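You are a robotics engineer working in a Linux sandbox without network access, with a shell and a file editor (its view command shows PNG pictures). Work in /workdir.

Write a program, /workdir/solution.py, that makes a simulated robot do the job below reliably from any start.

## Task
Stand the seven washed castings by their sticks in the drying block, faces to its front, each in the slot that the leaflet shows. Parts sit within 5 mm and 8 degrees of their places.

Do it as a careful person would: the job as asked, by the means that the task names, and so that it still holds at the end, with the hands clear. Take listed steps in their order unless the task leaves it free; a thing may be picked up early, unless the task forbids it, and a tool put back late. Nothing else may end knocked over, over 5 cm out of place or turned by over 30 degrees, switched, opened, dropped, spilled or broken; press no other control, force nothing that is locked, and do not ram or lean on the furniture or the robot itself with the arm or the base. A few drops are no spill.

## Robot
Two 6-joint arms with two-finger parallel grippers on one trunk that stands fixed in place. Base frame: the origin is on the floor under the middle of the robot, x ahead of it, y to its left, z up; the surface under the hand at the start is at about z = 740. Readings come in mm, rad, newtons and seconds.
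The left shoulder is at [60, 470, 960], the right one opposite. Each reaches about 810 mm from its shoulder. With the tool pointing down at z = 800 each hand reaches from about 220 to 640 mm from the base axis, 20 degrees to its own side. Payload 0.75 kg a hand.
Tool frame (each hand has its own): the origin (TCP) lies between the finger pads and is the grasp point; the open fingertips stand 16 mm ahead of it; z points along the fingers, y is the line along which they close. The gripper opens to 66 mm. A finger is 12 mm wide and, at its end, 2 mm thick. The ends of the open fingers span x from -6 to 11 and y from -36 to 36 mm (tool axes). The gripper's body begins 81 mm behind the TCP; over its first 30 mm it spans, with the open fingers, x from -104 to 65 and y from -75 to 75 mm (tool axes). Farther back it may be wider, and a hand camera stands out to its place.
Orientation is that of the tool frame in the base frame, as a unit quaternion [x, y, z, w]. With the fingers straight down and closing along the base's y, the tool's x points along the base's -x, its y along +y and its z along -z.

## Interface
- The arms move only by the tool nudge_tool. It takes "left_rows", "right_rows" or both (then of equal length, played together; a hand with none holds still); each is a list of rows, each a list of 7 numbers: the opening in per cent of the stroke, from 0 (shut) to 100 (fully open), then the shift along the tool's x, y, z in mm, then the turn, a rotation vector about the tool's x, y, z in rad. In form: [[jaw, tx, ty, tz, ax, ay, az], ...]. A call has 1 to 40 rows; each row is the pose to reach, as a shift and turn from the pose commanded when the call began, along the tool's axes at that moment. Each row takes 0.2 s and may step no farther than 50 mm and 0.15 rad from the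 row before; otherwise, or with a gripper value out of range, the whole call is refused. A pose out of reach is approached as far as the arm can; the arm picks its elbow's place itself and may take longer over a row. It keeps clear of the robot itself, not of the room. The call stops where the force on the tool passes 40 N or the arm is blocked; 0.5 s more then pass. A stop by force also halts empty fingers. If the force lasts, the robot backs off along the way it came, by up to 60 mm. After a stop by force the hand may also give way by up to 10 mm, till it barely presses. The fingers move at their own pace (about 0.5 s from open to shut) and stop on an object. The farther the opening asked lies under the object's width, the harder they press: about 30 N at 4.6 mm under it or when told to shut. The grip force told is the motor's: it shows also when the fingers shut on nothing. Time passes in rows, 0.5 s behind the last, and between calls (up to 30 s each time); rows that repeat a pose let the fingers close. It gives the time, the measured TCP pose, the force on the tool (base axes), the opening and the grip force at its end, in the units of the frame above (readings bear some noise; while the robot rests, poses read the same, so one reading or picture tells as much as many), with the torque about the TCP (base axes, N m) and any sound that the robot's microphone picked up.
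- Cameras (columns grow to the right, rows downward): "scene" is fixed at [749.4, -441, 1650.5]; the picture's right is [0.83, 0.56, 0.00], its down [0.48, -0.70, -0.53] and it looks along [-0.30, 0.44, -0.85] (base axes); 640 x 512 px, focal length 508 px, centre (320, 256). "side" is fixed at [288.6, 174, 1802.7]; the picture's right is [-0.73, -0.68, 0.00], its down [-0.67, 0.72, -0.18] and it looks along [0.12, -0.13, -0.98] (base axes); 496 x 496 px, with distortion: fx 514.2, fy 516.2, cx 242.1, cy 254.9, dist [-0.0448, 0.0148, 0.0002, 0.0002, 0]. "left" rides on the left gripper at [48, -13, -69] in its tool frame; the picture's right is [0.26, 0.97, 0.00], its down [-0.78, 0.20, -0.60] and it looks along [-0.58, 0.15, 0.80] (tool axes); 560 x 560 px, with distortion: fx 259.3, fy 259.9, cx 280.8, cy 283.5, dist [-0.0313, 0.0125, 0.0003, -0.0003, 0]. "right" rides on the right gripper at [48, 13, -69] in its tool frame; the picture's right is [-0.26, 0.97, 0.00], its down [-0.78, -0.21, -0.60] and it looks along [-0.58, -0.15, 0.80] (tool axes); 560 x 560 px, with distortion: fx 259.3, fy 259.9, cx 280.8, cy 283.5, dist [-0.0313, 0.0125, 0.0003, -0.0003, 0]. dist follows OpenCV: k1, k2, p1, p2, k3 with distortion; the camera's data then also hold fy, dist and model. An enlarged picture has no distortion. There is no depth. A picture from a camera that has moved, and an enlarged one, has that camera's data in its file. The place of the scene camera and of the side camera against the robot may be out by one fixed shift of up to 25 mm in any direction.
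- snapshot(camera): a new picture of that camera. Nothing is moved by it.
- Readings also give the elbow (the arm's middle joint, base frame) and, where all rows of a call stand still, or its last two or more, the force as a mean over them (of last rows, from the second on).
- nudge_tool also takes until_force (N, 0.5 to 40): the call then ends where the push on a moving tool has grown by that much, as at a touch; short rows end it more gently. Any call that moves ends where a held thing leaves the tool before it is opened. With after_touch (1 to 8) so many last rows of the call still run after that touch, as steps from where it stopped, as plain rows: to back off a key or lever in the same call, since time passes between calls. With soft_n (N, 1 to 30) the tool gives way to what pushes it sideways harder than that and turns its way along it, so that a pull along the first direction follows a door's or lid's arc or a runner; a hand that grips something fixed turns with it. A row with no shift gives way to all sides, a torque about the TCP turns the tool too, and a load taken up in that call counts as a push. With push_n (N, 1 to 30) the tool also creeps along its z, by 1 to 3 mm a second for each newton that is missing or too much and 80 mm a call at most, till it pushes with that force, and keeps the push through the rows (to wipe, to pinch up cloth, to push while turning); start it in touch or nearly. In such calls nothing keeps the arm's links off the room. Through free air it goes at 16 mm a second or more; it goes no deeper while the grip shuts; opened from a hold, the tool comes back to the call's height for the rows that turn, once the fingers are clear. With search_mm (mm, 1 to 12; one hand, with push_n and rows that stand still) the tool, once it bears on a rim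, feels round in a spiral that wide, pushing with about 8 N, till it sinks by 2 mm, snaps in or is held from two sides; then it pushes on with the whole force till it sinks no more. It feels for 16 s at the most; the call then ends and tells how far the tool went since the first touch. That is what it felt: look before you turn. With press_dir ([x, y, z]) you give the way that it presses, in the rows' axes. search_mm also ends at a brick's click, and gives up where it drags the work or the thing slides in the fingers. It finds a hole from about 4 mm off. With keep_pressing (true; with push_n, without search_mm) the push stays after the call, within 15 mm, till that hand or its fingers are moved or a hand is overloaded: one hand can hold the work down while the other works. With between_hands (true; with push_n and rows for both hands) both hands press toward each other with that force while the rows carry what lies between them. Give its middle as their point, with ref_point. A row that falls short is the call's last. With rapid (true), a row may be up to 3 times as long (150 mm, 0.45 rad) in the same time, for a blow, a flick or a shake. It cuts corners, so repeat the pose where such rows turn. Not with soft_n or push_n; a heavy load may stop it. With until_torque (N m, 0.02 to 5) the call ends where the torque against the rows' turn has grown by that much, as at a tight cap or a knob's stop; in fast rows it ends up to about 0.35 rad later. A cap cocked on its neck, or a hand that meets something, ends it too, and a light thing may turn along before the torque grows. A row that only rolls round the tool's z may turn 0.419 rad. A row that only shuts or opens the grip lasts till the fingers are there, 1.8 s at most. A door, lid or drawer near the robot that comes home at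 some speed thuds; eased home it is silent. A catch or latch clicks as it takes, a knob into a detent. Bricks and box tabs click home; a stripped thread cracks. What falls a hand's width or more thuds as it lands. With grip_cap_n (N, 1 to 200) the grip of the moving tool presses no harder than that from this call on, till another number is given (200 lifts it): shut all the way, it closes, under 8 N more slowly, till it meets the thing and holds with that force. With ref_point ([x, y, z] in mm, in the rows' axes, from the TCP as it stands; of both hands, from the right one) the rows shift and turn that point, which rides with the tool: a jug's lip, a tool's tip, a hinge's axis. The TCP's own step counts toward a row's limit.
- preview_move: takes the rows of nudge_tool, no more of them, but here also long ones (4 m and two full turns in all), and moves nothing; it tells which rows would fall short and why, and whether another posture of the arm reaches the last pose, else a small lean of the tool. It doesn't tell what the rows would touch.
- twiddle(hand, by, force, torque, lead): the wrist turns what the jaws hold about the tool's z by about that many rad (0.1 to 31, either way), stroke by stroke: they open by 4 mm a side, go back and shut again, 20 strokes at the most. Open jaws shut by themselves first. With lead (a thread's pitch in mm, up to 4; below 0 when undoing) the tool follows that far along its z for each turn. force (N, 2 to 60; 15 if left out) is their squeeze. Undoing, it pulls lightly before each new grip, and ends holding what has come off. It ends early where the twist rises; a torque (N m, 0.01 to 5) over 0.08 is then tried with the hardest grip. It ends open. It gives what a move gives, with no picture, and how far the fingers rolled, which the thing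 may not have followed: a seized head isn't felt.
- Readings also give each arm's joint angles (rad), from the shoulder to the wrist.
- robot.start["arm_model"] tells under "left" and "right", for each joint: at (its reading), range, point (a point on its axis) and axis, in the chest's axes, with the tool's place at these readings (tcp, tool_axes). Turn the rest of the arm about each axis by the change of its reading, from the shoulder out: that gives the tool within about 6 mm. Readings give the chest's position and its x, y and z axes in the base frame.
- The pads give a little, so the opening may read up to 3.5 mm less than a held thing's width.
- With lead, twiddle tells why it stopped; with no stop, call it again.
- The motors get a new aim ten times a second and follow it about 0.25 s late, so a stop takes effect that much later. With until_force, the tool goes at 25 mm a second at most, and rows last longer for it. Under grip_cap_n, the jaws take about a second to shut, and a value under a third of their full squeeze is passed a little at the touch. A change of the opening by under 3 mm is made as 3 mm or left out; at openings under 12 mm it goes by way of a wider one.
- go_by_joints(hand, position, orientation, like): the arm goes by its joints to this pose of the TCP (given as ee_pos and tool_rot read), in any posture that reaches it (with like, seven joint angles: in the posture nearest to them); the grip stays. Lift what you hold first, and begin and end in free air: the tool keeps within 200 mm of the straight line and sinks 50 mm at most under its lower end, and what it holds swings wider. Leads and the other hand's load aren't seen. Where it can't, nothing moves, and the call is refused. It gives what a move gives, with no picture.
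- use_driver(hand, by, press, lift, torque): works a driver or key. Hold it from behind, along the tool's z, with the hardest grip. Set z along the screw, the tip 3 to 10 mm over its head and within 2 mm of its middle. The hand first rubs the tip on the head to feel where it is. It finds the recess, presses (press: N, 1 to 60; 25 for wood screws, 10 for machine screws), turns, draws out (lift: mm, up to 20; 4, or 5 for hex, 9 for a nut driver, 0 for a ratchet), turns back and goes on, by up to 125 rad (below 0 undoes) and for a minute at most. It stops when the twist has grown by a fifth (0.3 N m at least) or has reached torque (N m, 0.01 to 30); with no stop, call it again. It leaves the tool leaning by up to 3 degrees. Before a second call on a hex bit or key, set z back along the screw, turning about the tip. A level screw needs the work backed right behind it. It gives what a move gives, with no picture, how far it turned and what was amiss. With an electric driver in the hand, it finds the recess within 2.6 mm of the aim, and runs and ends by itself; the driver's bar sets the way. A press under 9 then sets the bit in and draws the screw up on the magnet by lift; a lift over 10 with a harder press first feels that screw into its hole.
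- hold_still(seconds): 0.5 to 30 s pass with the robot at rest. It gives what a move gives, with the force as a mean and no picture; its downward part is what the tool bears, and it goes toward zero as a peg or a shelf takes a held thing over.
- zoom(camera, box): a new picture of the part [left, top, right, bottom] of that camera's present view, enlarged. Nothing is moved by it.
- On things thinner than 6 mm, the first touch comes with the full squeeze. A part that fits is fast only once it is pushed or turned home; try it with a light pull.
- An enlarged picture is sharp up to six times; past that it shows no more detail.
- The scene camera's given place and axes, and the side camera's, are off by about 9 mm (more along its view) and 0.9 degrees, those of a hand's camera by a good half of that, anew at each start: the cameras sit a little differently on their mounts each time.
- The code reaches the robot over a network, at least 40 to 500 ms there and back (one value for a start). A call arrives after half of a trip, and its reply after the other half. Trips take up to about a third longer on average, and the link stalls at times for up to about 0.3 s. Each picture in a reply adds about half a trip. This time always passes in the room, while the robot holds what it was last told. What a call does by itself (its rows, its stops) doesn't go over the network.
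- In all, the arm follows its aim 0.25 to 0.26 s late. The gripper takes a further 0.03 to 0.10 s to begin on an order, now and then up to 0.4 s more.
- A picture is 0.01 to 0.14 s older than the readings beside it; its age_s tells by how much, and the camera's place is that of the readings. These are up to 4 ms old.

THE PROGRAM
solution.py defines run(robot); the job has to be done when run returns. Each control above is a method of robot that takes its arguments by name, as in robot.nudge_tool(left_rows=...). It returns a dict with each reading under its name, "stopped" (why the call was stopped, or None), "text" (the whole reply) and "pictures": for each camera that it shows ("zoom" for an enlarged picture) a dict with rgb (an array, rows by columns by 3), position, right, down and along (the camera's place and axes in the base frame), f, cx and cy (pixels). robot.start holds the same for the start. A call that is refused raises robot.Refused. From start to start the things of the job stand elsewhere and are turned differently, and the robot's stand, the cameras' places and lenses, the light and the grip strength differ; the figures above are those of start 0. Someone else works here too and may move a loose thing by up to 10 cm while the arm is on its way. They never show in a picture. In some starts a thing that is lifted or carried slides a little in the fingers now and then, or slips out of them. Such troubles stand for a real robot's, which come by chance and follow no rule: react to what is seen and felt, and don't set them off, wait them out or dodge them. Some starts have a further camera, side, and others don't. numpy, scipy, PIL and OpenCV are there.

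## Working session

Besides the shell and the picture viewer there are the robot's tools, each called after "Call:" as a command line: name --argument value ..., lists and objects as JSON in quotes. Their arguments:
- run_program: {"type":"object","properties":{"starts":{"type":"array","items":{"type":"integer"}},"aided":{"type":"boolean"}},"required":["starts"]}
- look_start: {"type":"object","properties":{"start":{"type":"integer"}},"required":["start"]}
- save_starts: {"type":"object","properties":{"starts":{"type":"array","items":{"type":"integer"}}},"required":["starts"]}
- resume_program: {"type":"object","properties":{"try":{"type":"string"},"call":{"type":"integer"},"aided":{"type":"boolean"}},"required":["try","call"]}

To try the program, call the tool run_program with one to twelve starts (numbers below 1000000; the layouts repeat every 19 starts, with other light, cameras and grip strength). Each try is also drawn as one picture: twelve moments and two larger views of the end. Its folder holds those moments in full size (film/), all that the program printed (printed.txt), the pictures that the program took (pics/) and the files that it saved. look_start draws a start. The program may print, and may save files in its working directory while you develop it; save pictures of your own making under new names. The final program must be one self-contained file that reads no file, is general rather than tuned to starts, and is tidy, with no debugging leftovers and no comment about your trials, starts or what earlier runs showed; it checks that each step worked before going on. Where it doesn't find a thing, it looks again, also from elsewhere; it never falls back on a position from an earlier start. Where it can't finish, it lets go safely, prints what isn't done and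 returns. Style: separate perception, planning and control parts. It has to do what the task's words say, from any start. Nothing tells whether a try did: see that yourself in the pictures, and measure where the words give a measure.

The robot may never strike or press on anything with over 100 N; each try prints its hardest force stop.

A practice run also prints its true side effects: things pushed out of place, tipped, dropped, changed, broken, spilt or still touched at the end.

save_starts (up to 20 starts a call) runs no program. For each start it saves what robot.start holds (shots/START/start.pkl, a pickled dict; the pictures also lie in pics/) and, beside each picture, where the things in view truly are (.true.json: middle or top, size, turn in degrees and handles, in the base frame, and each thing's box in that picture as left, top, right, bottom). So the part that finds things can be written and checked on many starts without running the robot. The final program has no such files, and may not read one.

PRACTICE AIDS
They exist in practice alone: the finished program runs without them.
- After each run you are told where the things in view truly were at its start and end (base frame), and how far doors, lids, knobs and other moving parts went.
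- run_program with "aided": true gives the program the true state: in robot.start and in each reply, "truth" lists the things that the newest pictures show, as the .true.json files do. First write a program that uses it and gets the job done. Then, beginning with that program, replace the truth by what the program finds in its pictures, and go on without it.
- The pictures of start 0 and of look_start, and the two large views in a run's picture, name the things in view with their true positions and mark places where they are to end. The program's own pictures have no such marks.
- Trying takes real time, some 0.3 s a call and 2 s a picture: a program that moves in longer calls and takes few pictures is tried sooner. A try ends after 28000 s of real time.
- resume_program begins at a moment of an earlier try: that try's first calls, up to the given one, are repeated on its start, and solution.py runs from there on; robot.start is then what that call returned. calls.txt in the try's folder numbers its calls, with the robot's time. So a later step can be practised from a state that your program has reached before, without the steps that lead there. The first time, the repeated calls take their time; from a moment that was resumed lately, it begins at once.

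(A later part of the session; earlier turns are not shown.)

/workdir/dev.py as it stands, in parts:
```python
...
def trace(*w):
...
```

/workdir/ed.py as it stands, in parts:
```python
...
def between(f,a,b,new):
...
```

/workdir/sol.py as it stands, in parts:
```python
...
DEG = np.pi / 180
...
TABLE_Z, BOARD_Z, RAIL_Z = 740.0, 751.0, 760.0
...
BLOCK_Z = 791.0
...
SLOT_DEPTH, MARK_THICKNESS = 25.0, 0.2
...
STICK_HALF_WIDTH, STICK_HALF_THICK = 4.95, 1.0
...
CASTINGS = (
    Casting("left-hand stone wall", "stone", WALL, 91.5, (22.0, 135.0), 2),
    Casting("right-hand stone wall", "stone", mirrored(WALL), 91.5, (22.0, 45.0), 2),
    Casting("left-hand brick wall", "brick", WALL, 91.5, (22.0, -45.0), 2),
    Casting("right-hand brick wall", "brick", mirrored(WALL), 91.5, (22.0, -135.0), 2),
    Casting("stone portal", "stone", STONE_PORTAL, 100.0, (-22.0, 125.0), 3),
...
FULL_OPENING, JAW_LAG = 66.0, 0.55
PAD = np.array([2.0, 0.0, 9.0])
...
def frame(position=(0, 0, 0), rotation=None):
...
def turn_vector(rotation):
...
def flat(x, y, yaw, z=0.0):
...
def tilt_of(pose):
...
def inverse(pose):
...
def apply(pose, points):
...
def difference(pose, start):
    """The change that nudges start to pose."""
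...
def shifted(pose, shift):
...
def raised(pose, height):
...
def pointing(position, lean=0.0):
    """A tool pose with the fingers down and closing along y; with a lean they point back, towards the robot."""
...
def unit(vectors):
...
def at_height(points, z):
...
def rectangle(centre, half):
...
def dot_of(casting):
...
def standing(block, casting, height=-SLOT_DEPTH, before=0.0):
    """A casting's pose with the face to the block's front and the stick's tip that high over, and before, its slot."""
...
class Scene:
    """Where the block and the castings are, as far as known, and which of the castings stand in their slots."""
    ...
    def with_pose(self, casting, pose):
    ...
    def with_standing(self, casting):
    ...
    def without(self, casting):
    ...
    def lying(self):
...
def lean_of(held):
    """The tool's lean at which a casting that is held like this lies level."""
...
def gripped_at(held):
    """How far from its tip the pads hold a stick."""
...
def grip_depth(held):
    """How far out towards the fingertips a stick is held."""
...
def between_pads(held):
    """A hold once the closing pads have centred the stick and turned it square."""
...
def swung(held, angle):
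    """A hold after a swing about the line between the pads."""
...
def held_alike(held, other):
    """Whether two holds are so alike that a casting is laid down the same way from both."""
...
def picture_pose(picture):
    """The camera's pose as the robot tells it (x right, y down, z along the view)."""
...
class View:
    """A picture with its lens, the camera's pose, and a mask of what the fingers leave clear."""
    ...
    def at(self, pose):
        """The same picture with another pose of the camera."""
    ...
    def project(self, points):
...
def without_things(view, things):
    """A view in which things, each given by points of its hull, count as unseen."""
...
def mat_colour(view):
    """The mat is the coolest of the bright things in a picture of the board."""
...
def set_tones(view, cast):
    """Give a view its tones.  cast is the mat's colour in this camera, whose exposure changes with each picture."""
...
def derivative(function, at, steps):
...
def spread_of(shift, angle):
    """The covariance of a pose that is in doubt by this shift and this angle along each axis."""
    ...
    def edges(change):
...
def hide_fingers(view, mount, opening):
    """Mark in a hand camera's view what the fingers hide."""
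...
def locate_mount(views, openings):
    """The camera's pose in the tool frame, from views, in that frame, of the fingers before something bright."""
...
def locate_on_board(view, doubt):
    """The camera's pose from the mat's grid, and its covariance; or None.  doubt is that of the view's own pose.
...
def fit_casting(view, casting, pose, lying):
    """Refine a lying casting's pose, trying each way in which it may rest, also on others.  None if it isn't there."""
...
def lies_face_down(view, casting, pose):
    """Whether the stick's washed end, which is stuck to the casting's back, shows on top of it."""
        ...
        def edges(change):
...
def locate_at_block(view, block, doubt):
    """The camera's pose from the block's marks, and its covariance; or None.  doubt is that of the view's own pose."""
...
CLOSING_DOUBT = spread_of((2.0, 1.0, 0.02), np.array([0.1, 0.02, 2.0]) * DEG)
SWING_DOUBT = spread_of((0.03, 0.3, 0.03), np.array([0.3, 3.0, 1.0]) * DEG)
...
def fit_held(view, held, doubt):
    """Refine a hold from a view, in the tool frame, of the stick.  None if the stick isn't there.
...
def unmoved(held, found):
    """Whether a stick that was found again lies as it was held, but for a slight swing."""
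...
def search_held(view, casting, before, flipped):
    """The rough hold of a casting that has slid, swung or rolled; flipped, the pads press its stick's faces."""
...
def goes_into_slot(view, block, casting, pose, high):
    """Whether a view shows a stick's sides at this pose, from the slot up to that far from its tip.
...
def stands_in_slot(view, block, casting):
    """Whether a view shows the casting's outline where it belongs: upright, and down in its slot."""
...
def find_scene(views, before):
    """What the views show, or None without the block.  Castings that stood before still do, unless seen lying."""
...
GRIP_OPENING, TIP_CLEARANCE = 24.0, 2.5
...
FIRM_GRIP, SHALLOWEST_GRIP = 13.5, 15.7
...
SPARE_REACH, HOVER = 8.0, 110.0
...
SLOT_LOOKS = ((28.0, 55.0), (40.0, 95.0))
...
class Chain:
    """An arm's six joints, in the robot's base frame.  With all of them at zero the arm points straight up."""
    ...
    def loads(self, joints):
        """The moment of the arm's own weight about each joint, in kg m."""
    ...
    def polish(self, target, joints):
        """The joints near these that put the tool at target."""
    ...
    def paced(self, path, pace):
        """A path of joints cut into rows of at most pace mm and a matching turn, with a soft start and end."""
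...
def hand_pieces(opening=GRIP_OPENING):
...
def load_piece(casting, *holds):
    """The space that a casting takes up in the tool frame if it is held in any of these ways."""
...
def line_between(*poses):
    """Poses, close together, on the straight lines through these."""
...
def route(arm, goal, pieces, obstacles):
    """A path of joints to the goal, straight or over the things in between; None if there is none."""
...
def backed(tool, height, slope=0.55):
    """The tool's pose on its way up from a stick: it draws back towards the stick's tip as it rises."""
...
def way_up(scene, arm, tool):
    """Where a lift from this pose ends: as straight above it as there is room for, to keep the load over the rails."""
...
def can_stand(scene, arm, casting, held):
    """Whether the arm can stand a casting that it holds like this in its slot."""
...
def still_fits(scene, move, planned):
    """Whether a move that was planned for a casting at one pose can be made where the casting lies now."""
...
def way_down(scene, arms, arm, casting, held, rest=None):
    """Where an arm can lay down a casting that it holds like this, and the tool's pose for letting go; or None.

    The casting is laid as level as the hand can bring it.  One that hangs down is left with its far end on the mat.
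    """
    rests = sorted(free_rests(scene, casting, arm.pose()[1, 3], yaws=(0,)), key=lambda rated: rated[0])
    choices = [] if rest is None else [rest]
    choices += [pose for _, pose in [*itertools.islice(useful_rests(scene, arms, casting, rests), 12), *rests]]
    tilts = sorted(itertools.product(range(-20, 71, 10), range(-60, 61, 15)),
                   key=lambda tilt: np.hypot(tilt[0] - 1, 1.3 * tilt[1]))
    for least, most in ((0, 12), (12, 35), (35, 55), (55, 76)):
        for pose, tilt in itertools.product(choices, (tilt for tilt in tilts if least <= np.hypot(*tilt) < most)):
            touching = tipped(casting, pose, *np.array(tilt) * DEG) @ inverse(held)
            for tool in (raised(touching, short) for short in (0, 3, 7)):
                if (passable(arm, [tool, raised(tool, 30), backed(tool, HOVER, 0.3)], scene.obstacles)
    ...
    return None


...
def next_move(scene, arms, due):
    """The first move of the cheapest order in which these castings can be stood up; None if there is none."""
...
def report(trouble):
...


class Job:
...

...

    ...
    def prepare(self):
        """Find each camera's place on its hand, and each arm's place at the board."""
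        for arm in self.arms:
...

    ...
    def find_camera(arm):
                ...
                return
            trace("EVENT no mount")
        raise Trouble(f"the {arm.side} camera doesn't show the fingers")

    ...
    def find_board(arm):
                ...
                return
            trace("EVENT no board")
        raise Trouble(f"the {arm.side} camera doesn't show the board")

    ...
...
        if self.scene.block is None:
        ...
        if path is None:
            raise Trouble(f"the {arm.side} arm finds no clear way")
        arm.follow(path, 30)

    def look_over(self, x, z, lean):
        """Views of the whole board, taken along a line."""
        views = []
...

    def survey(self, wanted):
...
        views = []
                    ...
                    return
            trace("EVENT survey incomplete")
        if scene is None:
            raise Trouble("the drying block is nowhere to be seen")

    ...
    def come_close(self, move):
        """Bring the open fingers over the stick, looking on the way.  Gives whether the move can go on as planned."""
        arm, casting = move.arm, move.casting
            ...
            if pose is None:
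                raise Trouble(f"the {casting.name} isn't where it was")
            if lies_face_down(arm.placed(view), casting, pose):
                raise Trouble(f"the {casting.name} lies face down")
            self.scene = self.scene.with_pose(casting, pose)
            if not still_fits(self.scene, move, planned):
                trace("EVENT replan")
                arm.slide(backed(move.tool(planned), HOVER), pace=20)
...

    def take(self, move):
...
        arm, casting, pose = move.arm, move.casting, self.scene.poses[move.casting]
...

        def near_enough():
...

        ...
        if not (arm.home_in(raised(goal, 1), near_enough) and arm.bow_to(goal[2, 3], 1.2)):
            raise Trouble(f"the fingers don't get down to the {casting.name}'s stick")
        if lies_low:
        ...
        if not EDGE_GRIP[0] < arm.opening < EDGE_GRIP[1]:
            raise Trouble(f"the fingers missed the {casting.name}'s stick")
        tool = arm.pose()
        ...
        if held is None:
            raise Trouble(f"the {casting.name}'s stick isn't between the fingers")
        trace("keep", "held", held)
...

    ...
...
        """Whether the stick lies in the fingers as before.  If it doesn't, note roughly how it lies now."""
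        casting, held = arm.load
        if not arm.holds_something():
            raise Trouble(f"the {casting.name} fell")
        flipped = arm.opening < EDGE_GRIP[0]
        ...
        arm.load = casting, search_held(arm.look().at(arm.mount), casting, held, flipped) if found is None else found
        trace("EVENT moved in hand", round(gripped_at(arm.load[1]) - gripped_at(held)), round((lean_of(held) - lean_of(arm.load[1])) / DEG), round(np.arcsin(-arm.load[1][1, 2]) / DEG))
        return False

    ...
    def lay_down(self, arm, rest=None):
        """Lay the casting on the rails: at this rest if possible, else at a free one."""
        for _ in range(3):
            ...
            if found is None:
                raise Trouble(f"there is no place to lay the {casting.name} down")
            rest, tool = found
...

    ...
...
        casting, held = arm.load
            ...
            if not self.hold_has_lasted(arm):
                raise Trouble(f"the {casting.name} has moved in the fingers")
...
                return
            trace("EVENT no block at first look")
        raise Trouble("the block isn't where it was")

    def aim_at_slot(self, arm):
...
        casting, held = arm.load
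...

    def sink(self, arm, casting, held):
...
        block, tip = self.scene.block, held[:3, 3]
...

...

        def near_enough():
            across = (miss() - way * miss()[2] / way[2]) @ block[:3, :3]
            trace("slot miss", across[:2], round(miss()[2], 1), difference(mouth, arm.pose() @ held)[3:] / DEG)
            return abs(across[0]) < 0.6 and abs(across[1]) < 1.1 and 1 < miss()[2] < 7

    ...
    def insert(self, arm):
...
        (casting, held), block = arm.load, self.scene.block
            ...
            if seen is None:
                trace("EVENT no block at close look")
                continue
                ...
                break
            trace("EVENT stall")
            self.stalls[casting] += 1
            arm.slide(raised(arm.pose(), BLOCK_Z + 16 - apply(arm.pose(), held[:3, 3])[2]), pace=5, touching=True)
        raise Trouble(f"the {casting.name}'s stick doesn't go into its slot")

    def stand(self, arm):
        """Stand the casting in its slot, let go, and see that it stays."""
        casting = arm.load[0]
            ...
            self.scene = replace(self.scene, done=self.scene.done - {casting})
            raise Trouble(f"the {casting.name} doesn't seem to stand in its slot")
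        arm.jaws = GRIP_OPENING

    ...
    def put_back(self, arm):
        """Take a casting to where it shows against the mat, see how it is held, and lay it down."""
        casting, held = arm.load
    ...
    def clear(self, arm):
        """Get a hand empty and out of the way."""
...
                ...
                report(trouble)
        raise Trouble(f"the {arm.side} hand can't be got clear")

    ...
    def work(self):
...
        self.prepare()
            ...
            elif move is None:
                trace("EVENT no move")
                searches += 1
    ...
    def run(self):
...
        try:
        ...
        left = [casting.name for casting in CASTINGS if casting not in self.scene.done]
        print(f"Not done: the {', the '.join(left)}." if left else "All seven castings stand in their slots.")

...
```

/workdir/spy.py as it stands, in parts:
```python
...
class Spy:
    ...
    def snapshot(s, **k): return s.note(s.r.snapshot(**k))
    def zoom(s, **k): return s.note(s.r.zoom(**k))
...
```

```bash
cd /workdir && cat > src/60_arm.py <<'EOF'
# ======================================================================================================
# Control
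# ======================================================================================================

# How far each joint comes to rest from its aim after turning forward (first row) and back: unloaded, and per kg m.
SLACK = np.array([[-2.2, -5.3, -2.0, -1.4, -3.0, -2.8], [3.4, 11.3, 17.0, 1.7, 3.4, 3.6]]) / 1000
SAG = np.array([[0, 10.4, 0, 153, 150, 0], [0, 38.6, 0, 153, 150, 0]]) / 1000
# How far each joint has to turn to be sure to slide, and how far it is shaken to keep it from sticking.
RUN_UP = np.array([7, 14, 12, 14, 14, 14]) / 1000
SHAKE = np.array([4.5, 0, 12, 7, 9, 7]) / 1000
SHOULDER = np.array([0, 1.0, 0, 0, 0, 0])
# A first guess at an arm's state (the base's x, y, z and yaw in the world, and six joint offsets), and its doubt.
FIRST_GUESS = np.r_[-420.0, np.zeros(9)]
FIRST_DOUBT = np.r_[60, 60, 3, np.array([3, 1.5, 2, 2, 3, 2, 2]) * DEG]
PICTURE_SIZE, MOST_ROWS = 560, 40
GENTLE_GRIP, FULL_GRIP = 4.0, 200.0


class Trouble(Exception):
    """A step that didn't work."""


# A step can also fail in its sums, on a picture that shows too little.
MISHAPS = (Trouble, ValueError, ArithmeticError)


class Arm:
    """One arm with its hand and camera.

    Its readings are some degrees off, so it keeps an estimate of the base's place in the world and of each joint's
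    offset, which every look at the mat or the block improves.  Its joints stick, so each aim is set off by the slack
    that the joint is known to have.  load is the (casting, hold) in its fingers, if any.
    """

    def __init__(self, robot, side):
        self.robot, self.side = robot, side
        self.sign = 1 if side == "left" else -1
        self.chain = Chain(robot.start["arm_model"][side], robot.start["chest position"])
        self.read(robot.start)
        self.aim, self.trim = self.joints, np.zeros((2, 6))
        self.jaws, self.load = FULL_OPENING, None
        self.lens = View(robot.start["pictures"][side], np.eye(4))
        self.told_mount = inverse(self.chain.pose(self.joints)) @ picture_pose(robot.start["pictures"][side])
        self.mount, self.cast = self.told_mount, None
        self.state, self.doubt = FIRST_GUESS, np.diag(FIRST_DOUBT ** 2)

    # ---- where the arm is ----

    def read(self, reply):
        told = frame(reply[f"{self.side}_ee_pos"], Rotation.from_quat(reply[f"{self.side}_tool_rot"]).as_matrix())
        self.joints = self.chain.polish(told, np.array(reply[f"{self.side}_joint angles"])[Chain.USED])
        self.opening = reply[f"{self.side}_opening"]

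    def base(self, state=None):
        x, y, z, yaw = (self.state if state is None else state)[:4]
        return flat(x, y, yaw, z)

    def pose_at(self, joints, state=None):
        state = self.state if state is None else state
        return self.base(state) @ self.chain.pose(joints + state[4:])

    def pose(self):
        return self.pose_at(self.joints)

    def own_side(self, x, y, z, lean):
        """A pose in the base frame, with y counted to this arm's side and the lean in degrees."""
        return pointing((x, self.sign * y, z), lean * DEG)

    def solve(self, pose):
        """The joint readings at which the tool is at this pose, or None."""
        joints = self.chain.solve(inverse(self.base()) @ pose)
        return None if joints is None else joints - self.state[4:]

    def joints_for(self, pose):
        joints = self.solve(pose)
        if joints is None:
            raise Trouble(f"the {self.side} arm can't reach that far")
        return joints

    def spare_reach(self, pose):
        return self.chain.spare_reach(inverse(self.base()) @ pose)

    def camera_slopes(self, state):
        """The camera's pose in this state, and how it changes with the state."""
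        camera = self.pose_at(self.joints, state) @ self.mount
        return camera, derivative(lambda s: difference(self.pose_at(self.joints, s) @ self.mount, camera), state,
                                  np.r_[np.full(3, 0.1), np.full(7, 1e-4)])

    def camera_doubt(self):
        slopes = self.camera_slopes(self.state)[1]
        return slopes @ self.doubt @ slopes.T

    def learn(self, seen, noise):
        """Take in a measured pose of the camera, unless it is beyond belief.  Gives whether it was taken in."""
        state = self.state
        for _ in range(3):
            camera, slopes = self.camera_slopes(state)
            surprise = difference(seen, camera) + slopes @ (state - self.state)
            firmness = np.linalg.inv(slopes @ self.doubt @ slopes.T + noise)
            gain = self.doubt @ slopes.T @ firmness
            state = self.state + gain @ surprise
        trace("learn", self.side, (surprise * [1, 1, 1, 57.3, 57.3, 57.3]).round(2), round(surprise @ firmness @ surprise), (np.sqrt(np.diag(noise)) * [1, 1, 1, 57.3, 57.3, 57.3]).round(2))
        trace("fix", self.side, self.joints, seen, noise, self.mount)
        if surprise @ firmness @ surprise > 30:
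            return False
        self.state, self.doubt = state, self.doubt - gain @ slopes @ self.doubt
        return True

    # ---- looking ----

    def box_around(self, points, margin=12):
        """The square part of the camera's picture that shows these points of the world."""
        pixels = np.clip(self.placed(self.lens).project(points), 0, PICTURE_SIZE)
        size = np.clip(np.ptp(pixels, axis=0).max() + 2 * margin, 94, PICTURE_SIZE)
        corner = np.clip((pixels.min(axis=0) + pixels.max(axis=0) - size) / 2, 0, PICTURE_SIZE - size)
        return [int(value) for value in (*corner, *(corner + size))]

    def picture(self, box=None):
        if box is None:
            picture = self.robot.snapshot(camera=self.side)["pictures"][self.side]
        else:
            picture = self.robot.zoom(camera=self.side, box=box)["pictures"]["zoom"]
        self.joints = self.chain.polish(picture_pose(picture) @ inverse(self.told_mount), self.joints)
        trace("picture", self, picture)
        return picture

    def look(self, box=None):
        """A view, in the world frame, of all that the camera shows or of this part of it."""
        view = View(self.picture(box), self.pose() @ self.mount)
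        hide_fingers(view, self.mount, self.opening)
        set_tones(view, mat_colour(view) if self.cast is None else self.cast)
        return view

    def look_at_stick(self, held):
        """A close view, in the tool frame, of a stick that is held like this."""
        ends = apply(self.pose() @ held, [(-6, 0, 0), (gripped_at(held), 0, 0)])
        return self.look(self.box_around(ends)).at(self.mount)

    def placed(self, view):
        """A view taken where the arm stands, at the camera's pose as it is now estimated."""
        return view.at(self.pose() @ self.mount)

    def fix_on_mat(self, view):
        """Learn where the arm is from a view of the mat."""
        found = locate_on_board(view, self.camera_doubt())
        return found is not None and self.learn(found[0], found[1] + spread_of(0.1, 0.03 * DEG))

    def fix_on_block(self, view, block):
        """Learn where the arm is from a view, past the held stick, of the marks on the block."""
        shaft = apply(self.pose() @ self.load[1], at_height(rectangle((35, 0), (36, STICK_HALF_WIDTH + 1)), 0.0))
        found = locate_at_block(without_things(view, [shaft]), block, self.camera_doubt())
        return found is not None and self.learn(found[0], found[1] + spread_of(0.05, 0.02 * DEG))

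    # ---- moving ----

    def call(self, control, **arguments):
        try:
            reply = control(**arguments)
        except self.robot.Refused as refusal:
            raise Trouble(f"the {self.side} arm refused to move: {refusal}") from refusal
        self.read(reply)
        return reply

    def play(self, aims, **options):
        """Command these joint aims, one a row or more where they lie far apart, and complain if the robot stops."""
        def rows_between(start, end):
            sizes = np.linalg.norm(difference(self.chain.pose(end), self.chain.pose(start)).reshape(2, 3), axis=1)
            return np.linspace(start, end, int((sizes / (45, 0.135)).max()) + 2)[1:]

        aims = np.vstack([rows_between(start, end) for start, end in zip((self.aim, *aims), aims)])
        for batch in np.split(aims, range(MOST_ROWS, len(aims), MOST_ROWS)):
            before, origin = self.joints, inverse(self.chain.pose(self.aim))
            rows = [[100 * self.jaws / FULL_OPENING, *step[:3, 3].tolist(), *turn_vector(step[:3, :3]).tolist()]
                    for step in (origin @ self.chain.pose(aim) for aim in batch)]
            reply = self.call(self.robot.nudge_tool, **{f"{self.side}_rows": rows}, **options)
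            self.aim = self.joints if reply["stopped"] else batch[-1]
            self.doubt[4:, 4:] += np.diag((0.7 * DEG) ** 2 * np.abs(self.joints - before) + (0.02 * DEG) ** 2)
            trace("play", self, reply)
            if reply["stopped"]:
                raise Trouble(f"the {self.side} arm was stopped: {reply['stopped']}")

    def jump(self, pose):
        """Go by the joints to a pose of the base frame, in free air."""
        joints = self.chain.solve(pose)
        if joints is None:
            raise Trouble(f"the {self.side} arm can't reach that far")
        self.call(self.robot.go_by_joints, hand=self.side, position=pose[:3, 3].tolist(),
                  orientation=Rotation.from_matrix(pose[:3, :3]).as_quat().tolist(),
                  like=np.insert(joints, 2, 0.0).tolist())
        self.aim = joints

    def regain_aim(self):
        """After a stop the robot's aim is only roughly known; a move by the joints makes it known again."""
        self.jump(self.chain.pose(self.joints))

    def aim_for(self, joints, ways):
        """The aim at which the joints come to rest here, after turning forward (1) or back (-1); 0 is in between."""
        forward, back = SLACK + SAG * self.chain.loads(joints) + self.trim
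        return joints - (forward + back) / 2 - ways * (forward - back) / 2

    def follow(self, path, pace, touching=False):
        """Go along a path of joint readings, at most pace mm a row.  In free air, learn from how its end is missed."""
        path = np.array([self.joints, *self.chain.paced([self.joints, *path], pace)])
        rows = np.arange(len(path))
        turns = path[np.minimum(rows + 2, rows[-1])] - path[np.maximum(rows - 3, 0)]
        aims = [self.aim_for(joints, np.tanh(turning / 0.002)) for joints, turning in zip(path, turns)]
        self.play(aims + aims[-1:])
        trace("follow", self.side, path[-1], turns[-1], self.joints, self.aim, self.trim, touching)
        if not touching:
            slid = np.array([turns[-1], -turns[-1]]) > 0.005
            self.trim = np.clip(self.trim + 0.7 * slid * (self.joints - path[-1]), -0.012, 0.012)

    def slide(self, *poses, pace, touching=False):
        """Go straight through these poses."""
        self.follow([self.joints_for(pose) for pose in line_between(self.pose(), *poses)], pace, touching)

    def home_in(self, goal, near_enough):
        """Come down to the goal with a run-up of every joint, again and again till near_enough() says so."""
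        joints = self.joints_for(goal)
        turns = joints - self.joints_for(raised(goal, 8))
        for _ in range(8):
            self.follow([joints - np.sign(turns) * np.maximum(np.abs(turns), RUN_UP)], 8)
            self.follow([joints], 6)
            if near_enough():
                return True
        return False

    def shoulder_way(self, point):
        """How a point of the tool moves for each rad that the shoulder alone bends forward."""
        return (apply(self.pose_at(self.joints + 0.001 * SHOULDER), point) - apply(self.pose(), point)) / 0.001

    def bow(self, drop, point=(0, 0, 0)):
        """Lower a point of the tool by the shoulder alone.  The other joints stay stuck, so its way is well known."""
        self.play([self.aim - SHOULDER * drop / self.shoulder_way(point)[2]] * 2)

    def bow_to(self, height, slack):
        """Bow until the tool is no more than slack over this height.  Gives whether it got there."""
        for _ in range(4):
            if self.pose()[2, 3] < height + slack:
                break
            self.bow(self.pose()[2, 3] - height)
        trace("bow to", round(self.pose()[2, 3] - height, 1))
        return self.pose()[2, 3] < height + slack

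    def press(self, goal):
        """Press down towards a pose.  All joints but the shoulder shake, so as to give way to what guides the load."""
        aim = self.aim_for(self.joints_for(goal), SHOULDER)
        self.play([aim + side * SHAKE for side in (0, 1, 1, -1, -1, 1, 1, -1, -1, 0, 0)])

    def relax(self):
        """Stop pressing on whatever the hand touches."""
        self.play([self.aim_for(self.joints, 0)] * 2)

    def draw_back(self):
        """Take the hand away: a load upwards, out of any slot, and level fingers out from under a casting."""
        tool = self.pose()
        level = tool[2, 2] > -0.6 and self.load is None
        self.slide(tool @ frame((0, 0, -35)) if level else raised(tool, 32), pace=8, touching=True)
        self.slide(shifted(self.pose(), (-30, 0, 25)), pace=15, touching=True)
        self.regain_aim()

    # ---- the fingers ----

    def holds_something(self):
        return self.jaws == 0 and self.opening > 0.5

    def set_jaws(self, opening):
        self.jaws = opening
        self.play([self.aim] * 2)

    def pinch(self):
        """Shut the fingers gently, since a knock would roll a stick between them, and only then firmly."""
        self.jaws = 0
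        self.play([self.aim] * 5, grip_cap_n=GENTLE_GRIP)
        self.play([self.aim] * 2, grip_cap_n=FULL_GRIP)

    def let_go(self, opening=GRIP_OPENING):
        self.load = None
        self.set_jaws(opening)

    def set_down(self, height):
        """The last way to be rid of a load: go down until it touches, or the tool is at this height, and let go."""
        while self.pose()[2, 3] > height + 5:
            last = self.pose()[2, 3]
            self.slide(raised(self.pose(), max(height - last, -12)), pace=4, touching=True)
            if self.pose()[2, 3] > last - 3:
                break
        self.relax()
        self.let_go()


EOF
cat > src/70_job.py <<'EOF'
# ======================================================================================================
# The job
# ======================================================================================================

# The parts of a hand camera's picture that show the fingers, and the mat ahead of them.
FINGER_BOX, MAT_BOX = [120, 110, 440, 430], [130, 0, 430, 300]
# Where a hand stands (see own_side) to see its fingers, to find the board, and while it waits.
FINGER_LOOKS = ((360, 380, 970, -20), (370, 240, 950, 5), (400, 320, 980, -10), (340, 440, 960, -25))
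BOARD_LOOKS = ((370, 240, 950, 5), (400, 330, 950, 5), (350, 160, 950, 0), (420, 240, 970, 15))
PARKED = (340, 400, 970, 0)
# The lines (x, z, lean) along which the hands look the board over.
SURVEY_LINES = ((-50, 940, 5), (-90, 950, 20), (-10, 970, 8))
# The openings between which the fingers hold a stick by its edges.
EDGE_GRIP = (7.0, 11.5)
# How far behind a slot's middle the tip is aimed, attempt after attempt: the camera tells its distance least well.
SLOT_AIMS = (0.5, -1.1, 0.5, 1.9)
# How often a casting is taken, and how often the board is searched for it, before it is given up.
MOST_TURNS, MOST_SEARCHES = 12, 3


def report(trouble):
    print(f"Trouble: {trouble}")


class Job:
    """The steps of the job.  Each checks its outcome, and raises Trouble if it didn't work."""

    def __init__(self, robot):
        self.arms = [Arm(robot, side) for side in ("left", "right")]
        self.scene = Scene(None, {})
        self.survey_lines = itertools.cycle(SURVEY_LINES)
        self.stalls = dict.fromkeys(CASTINGS, 0)

    # ---- getting to know the arms and the board ----

    def prepare(self):
        """Find each camera's place on its hand, and each arm's place at the board."""
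        for arm in self.arms:
            arm.jump(arm.own_side(*FINGER_LOOKS[0]))
        for arm in self.arms:
            self.find_camera(arm)
            self.find_board(arm)
            self.park(arm)

    @staticmethod
    def find_camera(arm):
        for spot in FINGER_LOOKS:
            arm.follow([arm.chain.solve(arm.own_side(*spot))], 30)
            views = []
            for opening in (44, FULL_OPENING):
                arm.set_jaws(opening)
                views.append(View(arm.picture(FINGER_BOX), arm.told_mount))
            mount = locate_mount(views, (44 - JAW_LAG, FULL_OPENING))
            if mount is not None:
                trace("mount", mount[:3, 3])
                arm.mount = mount
                return
            trace("EVENT no mount")
        raise Trouble(f"the {arm.side} camera doesn't show the fingers")

    @staticmethod
    def find_board(arm):
        for spot in BOARD_LOOKS:
            arm.follow([arm.chain.solve(arm.own_side(*spot))], 30)
            view = arm.look(MAT_BOX)
            if arm.fix_on_mat(view):
                arm.cast = mat_colour(view)
                return
            trace("EVENT no board")
        raise Trouble(f"the {arm.side} camera doesn't show the board")

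    def park(self, arm):
        goal = arm.base() @ arm.own_side(*PARKED)
        if np.linalg.norm(difference(goal, arm.pose())[:3]) > 30:
            self.go(arm, goal)

    def go(self, arm, goal, *load):
        """Go to a pose by a way on which the hand, and the pieces of its load, are clear of the things."""
        if self.scene.block is None:
            arm.slide(goal, pace=30)
            return
        pieces = hand_pieces(FULL_OPENING if arm.jaws > GRIP_OPENING else GRIP_OPENING) + list(load)
        path = route(arm, goal, pieces, self.scene.obstacles)
        if path is None:
            raise Trouble(f"the {arm.side} arm finds no clear way")
        arm.follow(path, 30)

    def look_over(self, x, z, lean):
        """Views of the whole board, taken along a line."""
        views = []
        for arm in self.arms:
            arm.jaws = FULL_OPENING
            spots = [pointing((x, arm.sign * y, z), lean * DEG) for y in range(380, 79, -30)]
            spots = [spot for spot in spots if arm.spare_reach(spot) > 10]
            for spot in spots[:1] + spots[len(spots) // 2:][:1] + spots[-1:]:
                self.go(arm, spot)
                arm.fix_on_mat(arm.look(MAT_BOX))
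                views.append(arm.look())
            self.park(arm)
        return views

    def survey(self, wanted):
        """Note where the block and the castings are.  If a wanted one doesn't show, look from elsewhere too."""
        views = []
        for line in itertools.islice(self.survey_lines, len(SURVEY_LINES)):
            views += self.look_over(*line)
            scene = find_scene(views, self.scene)
            if scene is not None:
                self.scene = scene
                trace("scene", scene.block[:2, 3], sorted(map(CASTINGS.index, scene.done)), {CASTINGS.index(c): p[:3, 3].round() for c, p in scene.poses.items() if c not in scene.done})
                if all(casting in scene.poses for casting in wanted):
                    return
            trace("EVENT survey incomplete")
        if scene is None:
            raise Trouble("the drying block is nowhere to be seen")

    # ---- taking a casting ----

    def come_close(self, move):
        """Bring the open fingers over the stick, looking on the way.  Gives whether the move can go on as planned."""
        arm, casting = move.arm, move.casting
        pose = planned = self.scene.poses[casting]
        arm.jaws = GRIP_OPENING
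        self.go(arm, backed(move.tool(pose), HOVER))
        for height in (45, 14):
            arm.slide(backed(move.tool(pose), height), pace=15)
            view = arm.look()
            arm.fix_on_mat(view)
            pose = fit_casting(arm.placed(view), casting, pose, self.scene.without(casting).lying())
            if pose is None:
                raise Trouble(f"the {casting.name} isn't where it was")
            if lies_face_down(arm.placed(view), casting, pose):
                raise Trouble(f"the {casting.name} lies face down")
            self.scene = self.scene.with_pose(casting, pose)
            if not still_fits(self.scene, move, planned):
                trace("EVENT replan")
                arm.slide(backed(move.tool(planned), HOVER), pace=20)
                return False
        return True

    def take(self, move):
        """Pinch the stick and lift the casting.  For a stick that lies low, the fingertips touch the board first."""
        arm, casting, pose = move.arm, move.casting, self.scene.poses[move.casting]
        lies_low = grip_depth(inverse(move.tool(pose)) @ pose) > FIRM_GRIP
        goal = raised(move.tool(pose), 2 * lies_low)

        def near_enough():
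            miss = apply(arm.pose(), PAD) - apply(goal, PAD)
            trace("pick miss", miss)
            return abs(miss[0]) < 3 and abs(miss[1]) < 2 and -1.2 < miss[2] < 4.5

        arm.slide(raised(goal, 3), pace=6)
        if not (arm.home_in(raised(goal, 1), near_enough) and arm.bow_to(goal[2, 3], 1.2)):
            raise Trouble(f"the fingers don't get down to the {casting.name}'s stick")
        if lies_low:
            arm.bow(arm.pose()[2, 3] - goal[2, 3] + 5)
        arm.pinch()
        if not EDGE_GRIP[0] < arm.opening < EDGE_GRIP[1]:
            raise Trouble(f"the fingers missed the {casting.name}'s stick")
        tool = arm.pose()
        held = between_pads(inverse(tool) @ pose)
        held = fit_held(arm.look_at_stick(held), held, CLOSING_DOUBT)
        if held is None:
            raise Trouble(f"the {casting.name}'s stick isn't between the fingers")
        trace("keep", "held", held)
        arm.load, self.scene = (casting, held), self.scene.without(casting)
        arm.slide(raised(tool, 18), pace=6)
        arm.slide(way_up(self.scene, arm, tool), pace=20)

    @staticmethod
    def hold_has_lasted(arm):
        """Whether the stick lies in the fingers as before.  If it doesn't, note roughly how it lies now."""
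        casting, held = arm.load
        if not arm.holds_something():
            raise Trouble(f"the {casting.name} fell")
        flipped = arm.opening < EDGE_GRIP[0]
        found = None if flipped else fit_held(arm.look_at_stick(held), held, SWING_DOUBT)
        if unmoved(held, found):
            return True
        arm.load = casting, search_held(arm.look().at(arm.mount), casting, held, flipped) if found is None else found
        trace("EVENT moved in hand", round(gripped_at(arm.load[1]) - gripped_at(held)), round((lean_of(held) - lean_of(arm.load[1])) / DEG), round(np.arcsin(-arm.load[1][1, 2]) / DEG))
        return False

    # ---- laying it down ----

    def lay_down(self, arm, rest=None):
        """Lay the casting on the rails: at this rest if possible, else at a free one."""
        for _ in range(3):
            casting, held = arm.load
            found = way_down(self.scene, self.arms, arm, casting, held, rest)
            if found is None:
                raise Trouble(f"there is no place to lay the {casting.name} down")
            rest, tool = found
            trace("lay down", rest[:3, 3], lean_of(held) / DEG, turn_vector((inverse(rest) @ tool @ held)[:3, :3]) / DEG, tool[:3, 3])
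            load = load_piece(casting, held)
            lowest = apply(arm.pose(), load.corners)[:, 2].min()
            arm.slide(raised(arm.pose(), max(0.0, RAIL_Z + 40 - lowest)), pace=15)
            self.go(arm, backed(tool, HOVER, 0.3), load)
            if self.hold_has_lasted(arm) or held_alike(held, arm.load[1]):
                break
        arm.fix_on_mat(arm.look(MAT_BOX))
        arm.slide(raised(tool, 30), pace=12)
        arm.slide(raised(tool, 3), pace=6, touching=True)
        arm.bow_to(tool[2, 3] - 0.3, 1.0)
        arm.relax()
        arm.let_go()
        self.scene = self.scene.with_pose(casting, rest)
        finger_under_stick = abs(tool[2, 1]) > 0.3
        arm.slide(tool @ frame((0, 0, -30)) if finger_under_stick else backed(tool, 18), pace=10)
        arm.slide(backed(tool, HOVER), pace=15)

    # ---- standing it up ----

    def come_to_slot(self, arm):
        """Carry the casting to just before its slot, and find the block from there."""
        casting, held = arm.load
        for stage in SLOT_LOOKS:
            self.go(arm, standing(self.scene.block, casting, *stage) @ inverse(held), load_piece(casting, held))
            if not self.hold_has_lasted(arm):
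                raise Trouble(f"the {casting.name} has moved in the fingers")
            if arm.fix_on_block(arm.look(), self.scene.block):
                return
            trace("EVENT no block at first look")
        raise Trouble("the block isn't where it was")

    def aim_at_slot(self, arm):
        """Look at the stick over its slot, and learn where the arm is.  Gives the hold as it shows now, or None."""
        casting, held = arm.load
        marks = at_height([np.add(casting.slot, (-9, -12)), np.add(dot_of(casting), (-9, 9))], BLOCK_Z)
        shaft = apply(arm.pose() @ held, [(gripped_at(held) - 8, 0, 0)])
        view = arm.look(arm.box_around(np.vstack([apply(self.scene.block, marks), shaft])))
        found = fit_held(view.at(arm.mount), held, SWING_DOUBT)
        if not unmoved(held, found):
            raise Trouble(f"the {casting.name} has moved in the fingers")
        return found if arm.fix_on_block(view, self.scene.block) else None

    def sink(self, arm, casting, held):
        """Put the stick's tip into the slot's mouth, and the stick down.  Gives whether it went in."""
        block, tip = self.scene.block, held[:3, 3]
        behind = SLOT_AIMS[self.stalls[casting] % len(SLOT_AIMS)]
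        mouth, way = standing(block, casting, 0.0, -behind), arm.shoulder_way(tip)

        def miss():
            return apply(arm.pose(), tip) - mouth[:3, 3]

        def near_enough():
            across = (miss() - way * miss()[2] / way[2]) @ block[:3, :3]
            trace("slot miss", across[:2], round(miss()[2], 1), difference(mouth, arm.pose() @ held)[3:] / DEG)
            return abs(across[0]) < 0.6 and abs(across[1]) < 1.1 and 1 < miss()[2] < 7

        def on_course():
            return np.linalg.norm(miss()[:2]) < 5 and arm.opening > EDGE_GRIP[0]

        arm.home_in(shifted(mouth, 4 * way / way[2]) @ inverse(held), near_enough)
        arm.bow(miss()[2] + 5, tip)
        trace("bow", behind, miss())
        # An arm that is held up gives way outwards and would wedge the tip: so aim inwards, and against its straying.
        inwards, push = 1.5 * unit(way * (-1, -1, 0) * np.sign(way[2])), 5.0
        shift = inwards
        while miss()[2] > 1.5 - SLOT_DEPTH and push < 12 and on_course():
            last = miss()[2]
            arm.press(shifted(mouth, shift + (0, 0, last - push)) @ inverse(held))
            trace("sink", push, shift[:2], miss(), difference(mouth, arm.pose() @ held)[3:] / DEG)
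            if miss()[2] < last - 2.5:
                shift, push = miss() * (0.3, 0.3, 0), 6.0
            else:
                shift, push = shift - miss() * (1, 1, 0) + inwards, push + 2.5
        arm.relax()
        return miss()[2] < -0.7 * SLOT_DEPTH

    def insert(self, arm):
        """Put the stick into its slot, and see that it is the slot that it went into."""
        (casting, held), block = arm.load, self.scene.block
        for _ in range(3):
            arm.slide(*(standing(block, casting, height) @ inverse(held) for height in (18, 9)), pace=8)
            seen = self.aim_at_slot(arm)
            if seen is None:
                trace("EVENT no block at close look")
                continue
            if self.sink(arm, casting, seen):
                around = apply(standing(block, casting), [(12, -15, 0), (12, 32, 0), (50, 0, 0)])
                view = arm.look(arm.box_around(around))
                if goes_into_slot(view, block, casting, arm.pose() @ seen, gripped_at(seen) - 4):
                    return
                break
            trace("EVENT stall")
            self.stalls[casting] += 1
            arm.slide(raised(arm.pose(), BLOCK_Z + 16 - apply(arm.pose(), held[:3, 3])[2]), pace=5, touching=True)
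        raise Trouble(f"the {casting.name}'s stick doesn't go into its slot")

    def stand(self, arm):
        """Stand the casting in its slot, let go, and see that it stays."""
        casting = arm.load[0]
        self.come_to_slot(arm)
        self.insert(arm)
        arm.let_go()
        self.scene = self.scene.with_standing(casting)
        arm.slide(arm.pose() @ frame((0, 0, -30)), pace=8)
        arm.jaws = 50
        arm.slide(shifted(arm.pose(), (-25, 0, 10)), pace=15)
        if not stands_in_slot(arm.look(), self.scene.block, casting):
            self.scene = replace(self.scene, done=self.scene.done - {casting})
            raise Trouble(f"the {casting.name} doesn't seem to stand in its slot")
        arm.jaws = GRIP_OPENING

    # ---- when a step goes wrong ----

    def put_back(self, arm):
        """Take a casting to where it shows against the mat, see how it is held, and lay it down."""
        casting, held = arm.load
        any_swing = load_piece(casting, *(swung(held, angle) for angle in np.arange(0, 360, 30) * DEG))
        spots = [pointing((-70, arm.pose()[1, 3] + arm.sign * aside, 900), 15 * DEG) for aside in range(0, 400, 25)]
        self.go(arm, next((spot for spot in spots if arm.spare_reach(spot) > 20), arm.pose()), any_swing)
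        self.hold_has_lasted(arm)
        self.lay_down(arm)

    def clear(self, arm):
        """Get a hand empty and out of the way."""
        for attempts_left in (3, 2, 1, 0):
            try:
                if arm.load is None or not arm.holds_something():
                    arm.let_go(max(arm.jaws, GRIP_OPENING))
                elif not attempts_left:
                    arm.set_down(BOARD_Z + 20)
                arm.draw_back()
                if arm.load is not None:
                    self.put_back(arm)
                self.park(arm)
                return
            except MISHAPS as trouble:
                report(trouble)
        raise Trouble(f"the {arm.side} hand can't be got clear")

    # ---- the whole ----

    def carry_out(self, move):
        arm = move.arm
        trace("MOVE", CASTINGS.index(move.casting), arm.side, move.along, round(move.lean / DEG), None if move.rest is None else move.rest[:2, 3])
        for other in self.arms:
            if other is not arm:
                self.park(other)
        if self.come_close(move):
            # Only a stick that lay level is sure to be gripped square; any other is put right on the rails first.
            square = tilt_of(self.scene.poses[move.casting]) < 3 * DEG
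            self.take(move)
            if self.hold_has_lasted(arm) and square and move.rest is None and can_stand(self.scene, arm, *arm.load):
                self.stand(arm)
            else:
                self.lay_down(arm, move.rest)

    def work(self):
        """Stand the castings row by row, as the leaflet has it, and at the end look them all over once more."""
        self.prepare()
        self.survey(CASTINGS)
        turns, searches = dict.fromkeys(CASTINGS, MOST_TURNS), 0
        while left := [casting for casting in CASTINGS if casting not in self.scene.done and turns[casting] > 0]:
            due = [casting for casting in left if casting.step == left[0].step]
            move = next_move(self.scene, self.arms, due)
            if move is None and searches == MOST_SEARCHES:
                turns.update(dict.fromkeys(due, 0))
                searches = 0
            elif move is None:
                trace("EVENT no move")
                searches += 1
                self.survey(due)
            else:
                turns[move.casting] -= 1
                try:
                    self.carry_out(move)
                except MISHAPS as trouble:
                    report(trouble)
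                    self.clear(move.arm)
                    self.survey(left)
            if len(self.scene.done) == len(CASTINGS):
                self.survey(CASTINGS)

    def run(self):
        """Do as much of the job as can be done, take the hands away, and tell what is left."""
        try:
            self.work()
        except MISHAPS as trouble:
            report(trouble)
        for arm in self.arms:
            try:
                self.park(arm)
            except MISHAPS as trouble:
                report(trouble)
        left = [casting.name for casting in CASTINGS if casting not in self.scene.done]
        print(f"Not done: the {', the '.join(left)}." if left else "All seven castings stand in their slots.")


def run(robot):
    Job(robot).run()
EOF
cat > build.py <<'EOF'
import glob,sys,re
src=''.join(open(f).read() for f in sorted(glob.glob('/workdir/src/*.py'))).rstrip('\n')+'\n'
open('/workdir/sol.py','w').write(src)
final=''.join(l for l in src.splitlines(True) if not re.match(r'\s*trace(\(| =)',l))
open('/workdir/final.py','w').write(final)
if sys.argv[1:]==['final']: open('/workdir/solution.py','w').write(final)
elif len(sys.argv)>1: open('/workdir/solution.py','w').write(src+''.join('\n'+open(a).read() for a in sys.argv[1:]))
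EOF
cat >> dev.py <<'EOF'


def report(trouble):
    trace("EVENT", trouble if isinstance(trouble, Trouble) else "CRASH " + repr(trouble))
EOF
python build.py dev.py && python lint.py final.py; grep -n '.\{121,\}' final.py; grep -c . final.py; grep -n trace final.py; python -c "import final"; sed -n '/def near_enough():/,+4p' src_v7/70_job.py | head -5
```

```text
unused: []
1743
        def near_enough():
            miss = difference(goal @ frame(PAD), arm.pose() @ frame(PAD))
            trace("pick miss", miss[:3], miss[3:] / DEG)
            return abs(miss[0]) < 3 and abs(miss[1]) < 2 and -4.5 < miss[2] < 2.5
```

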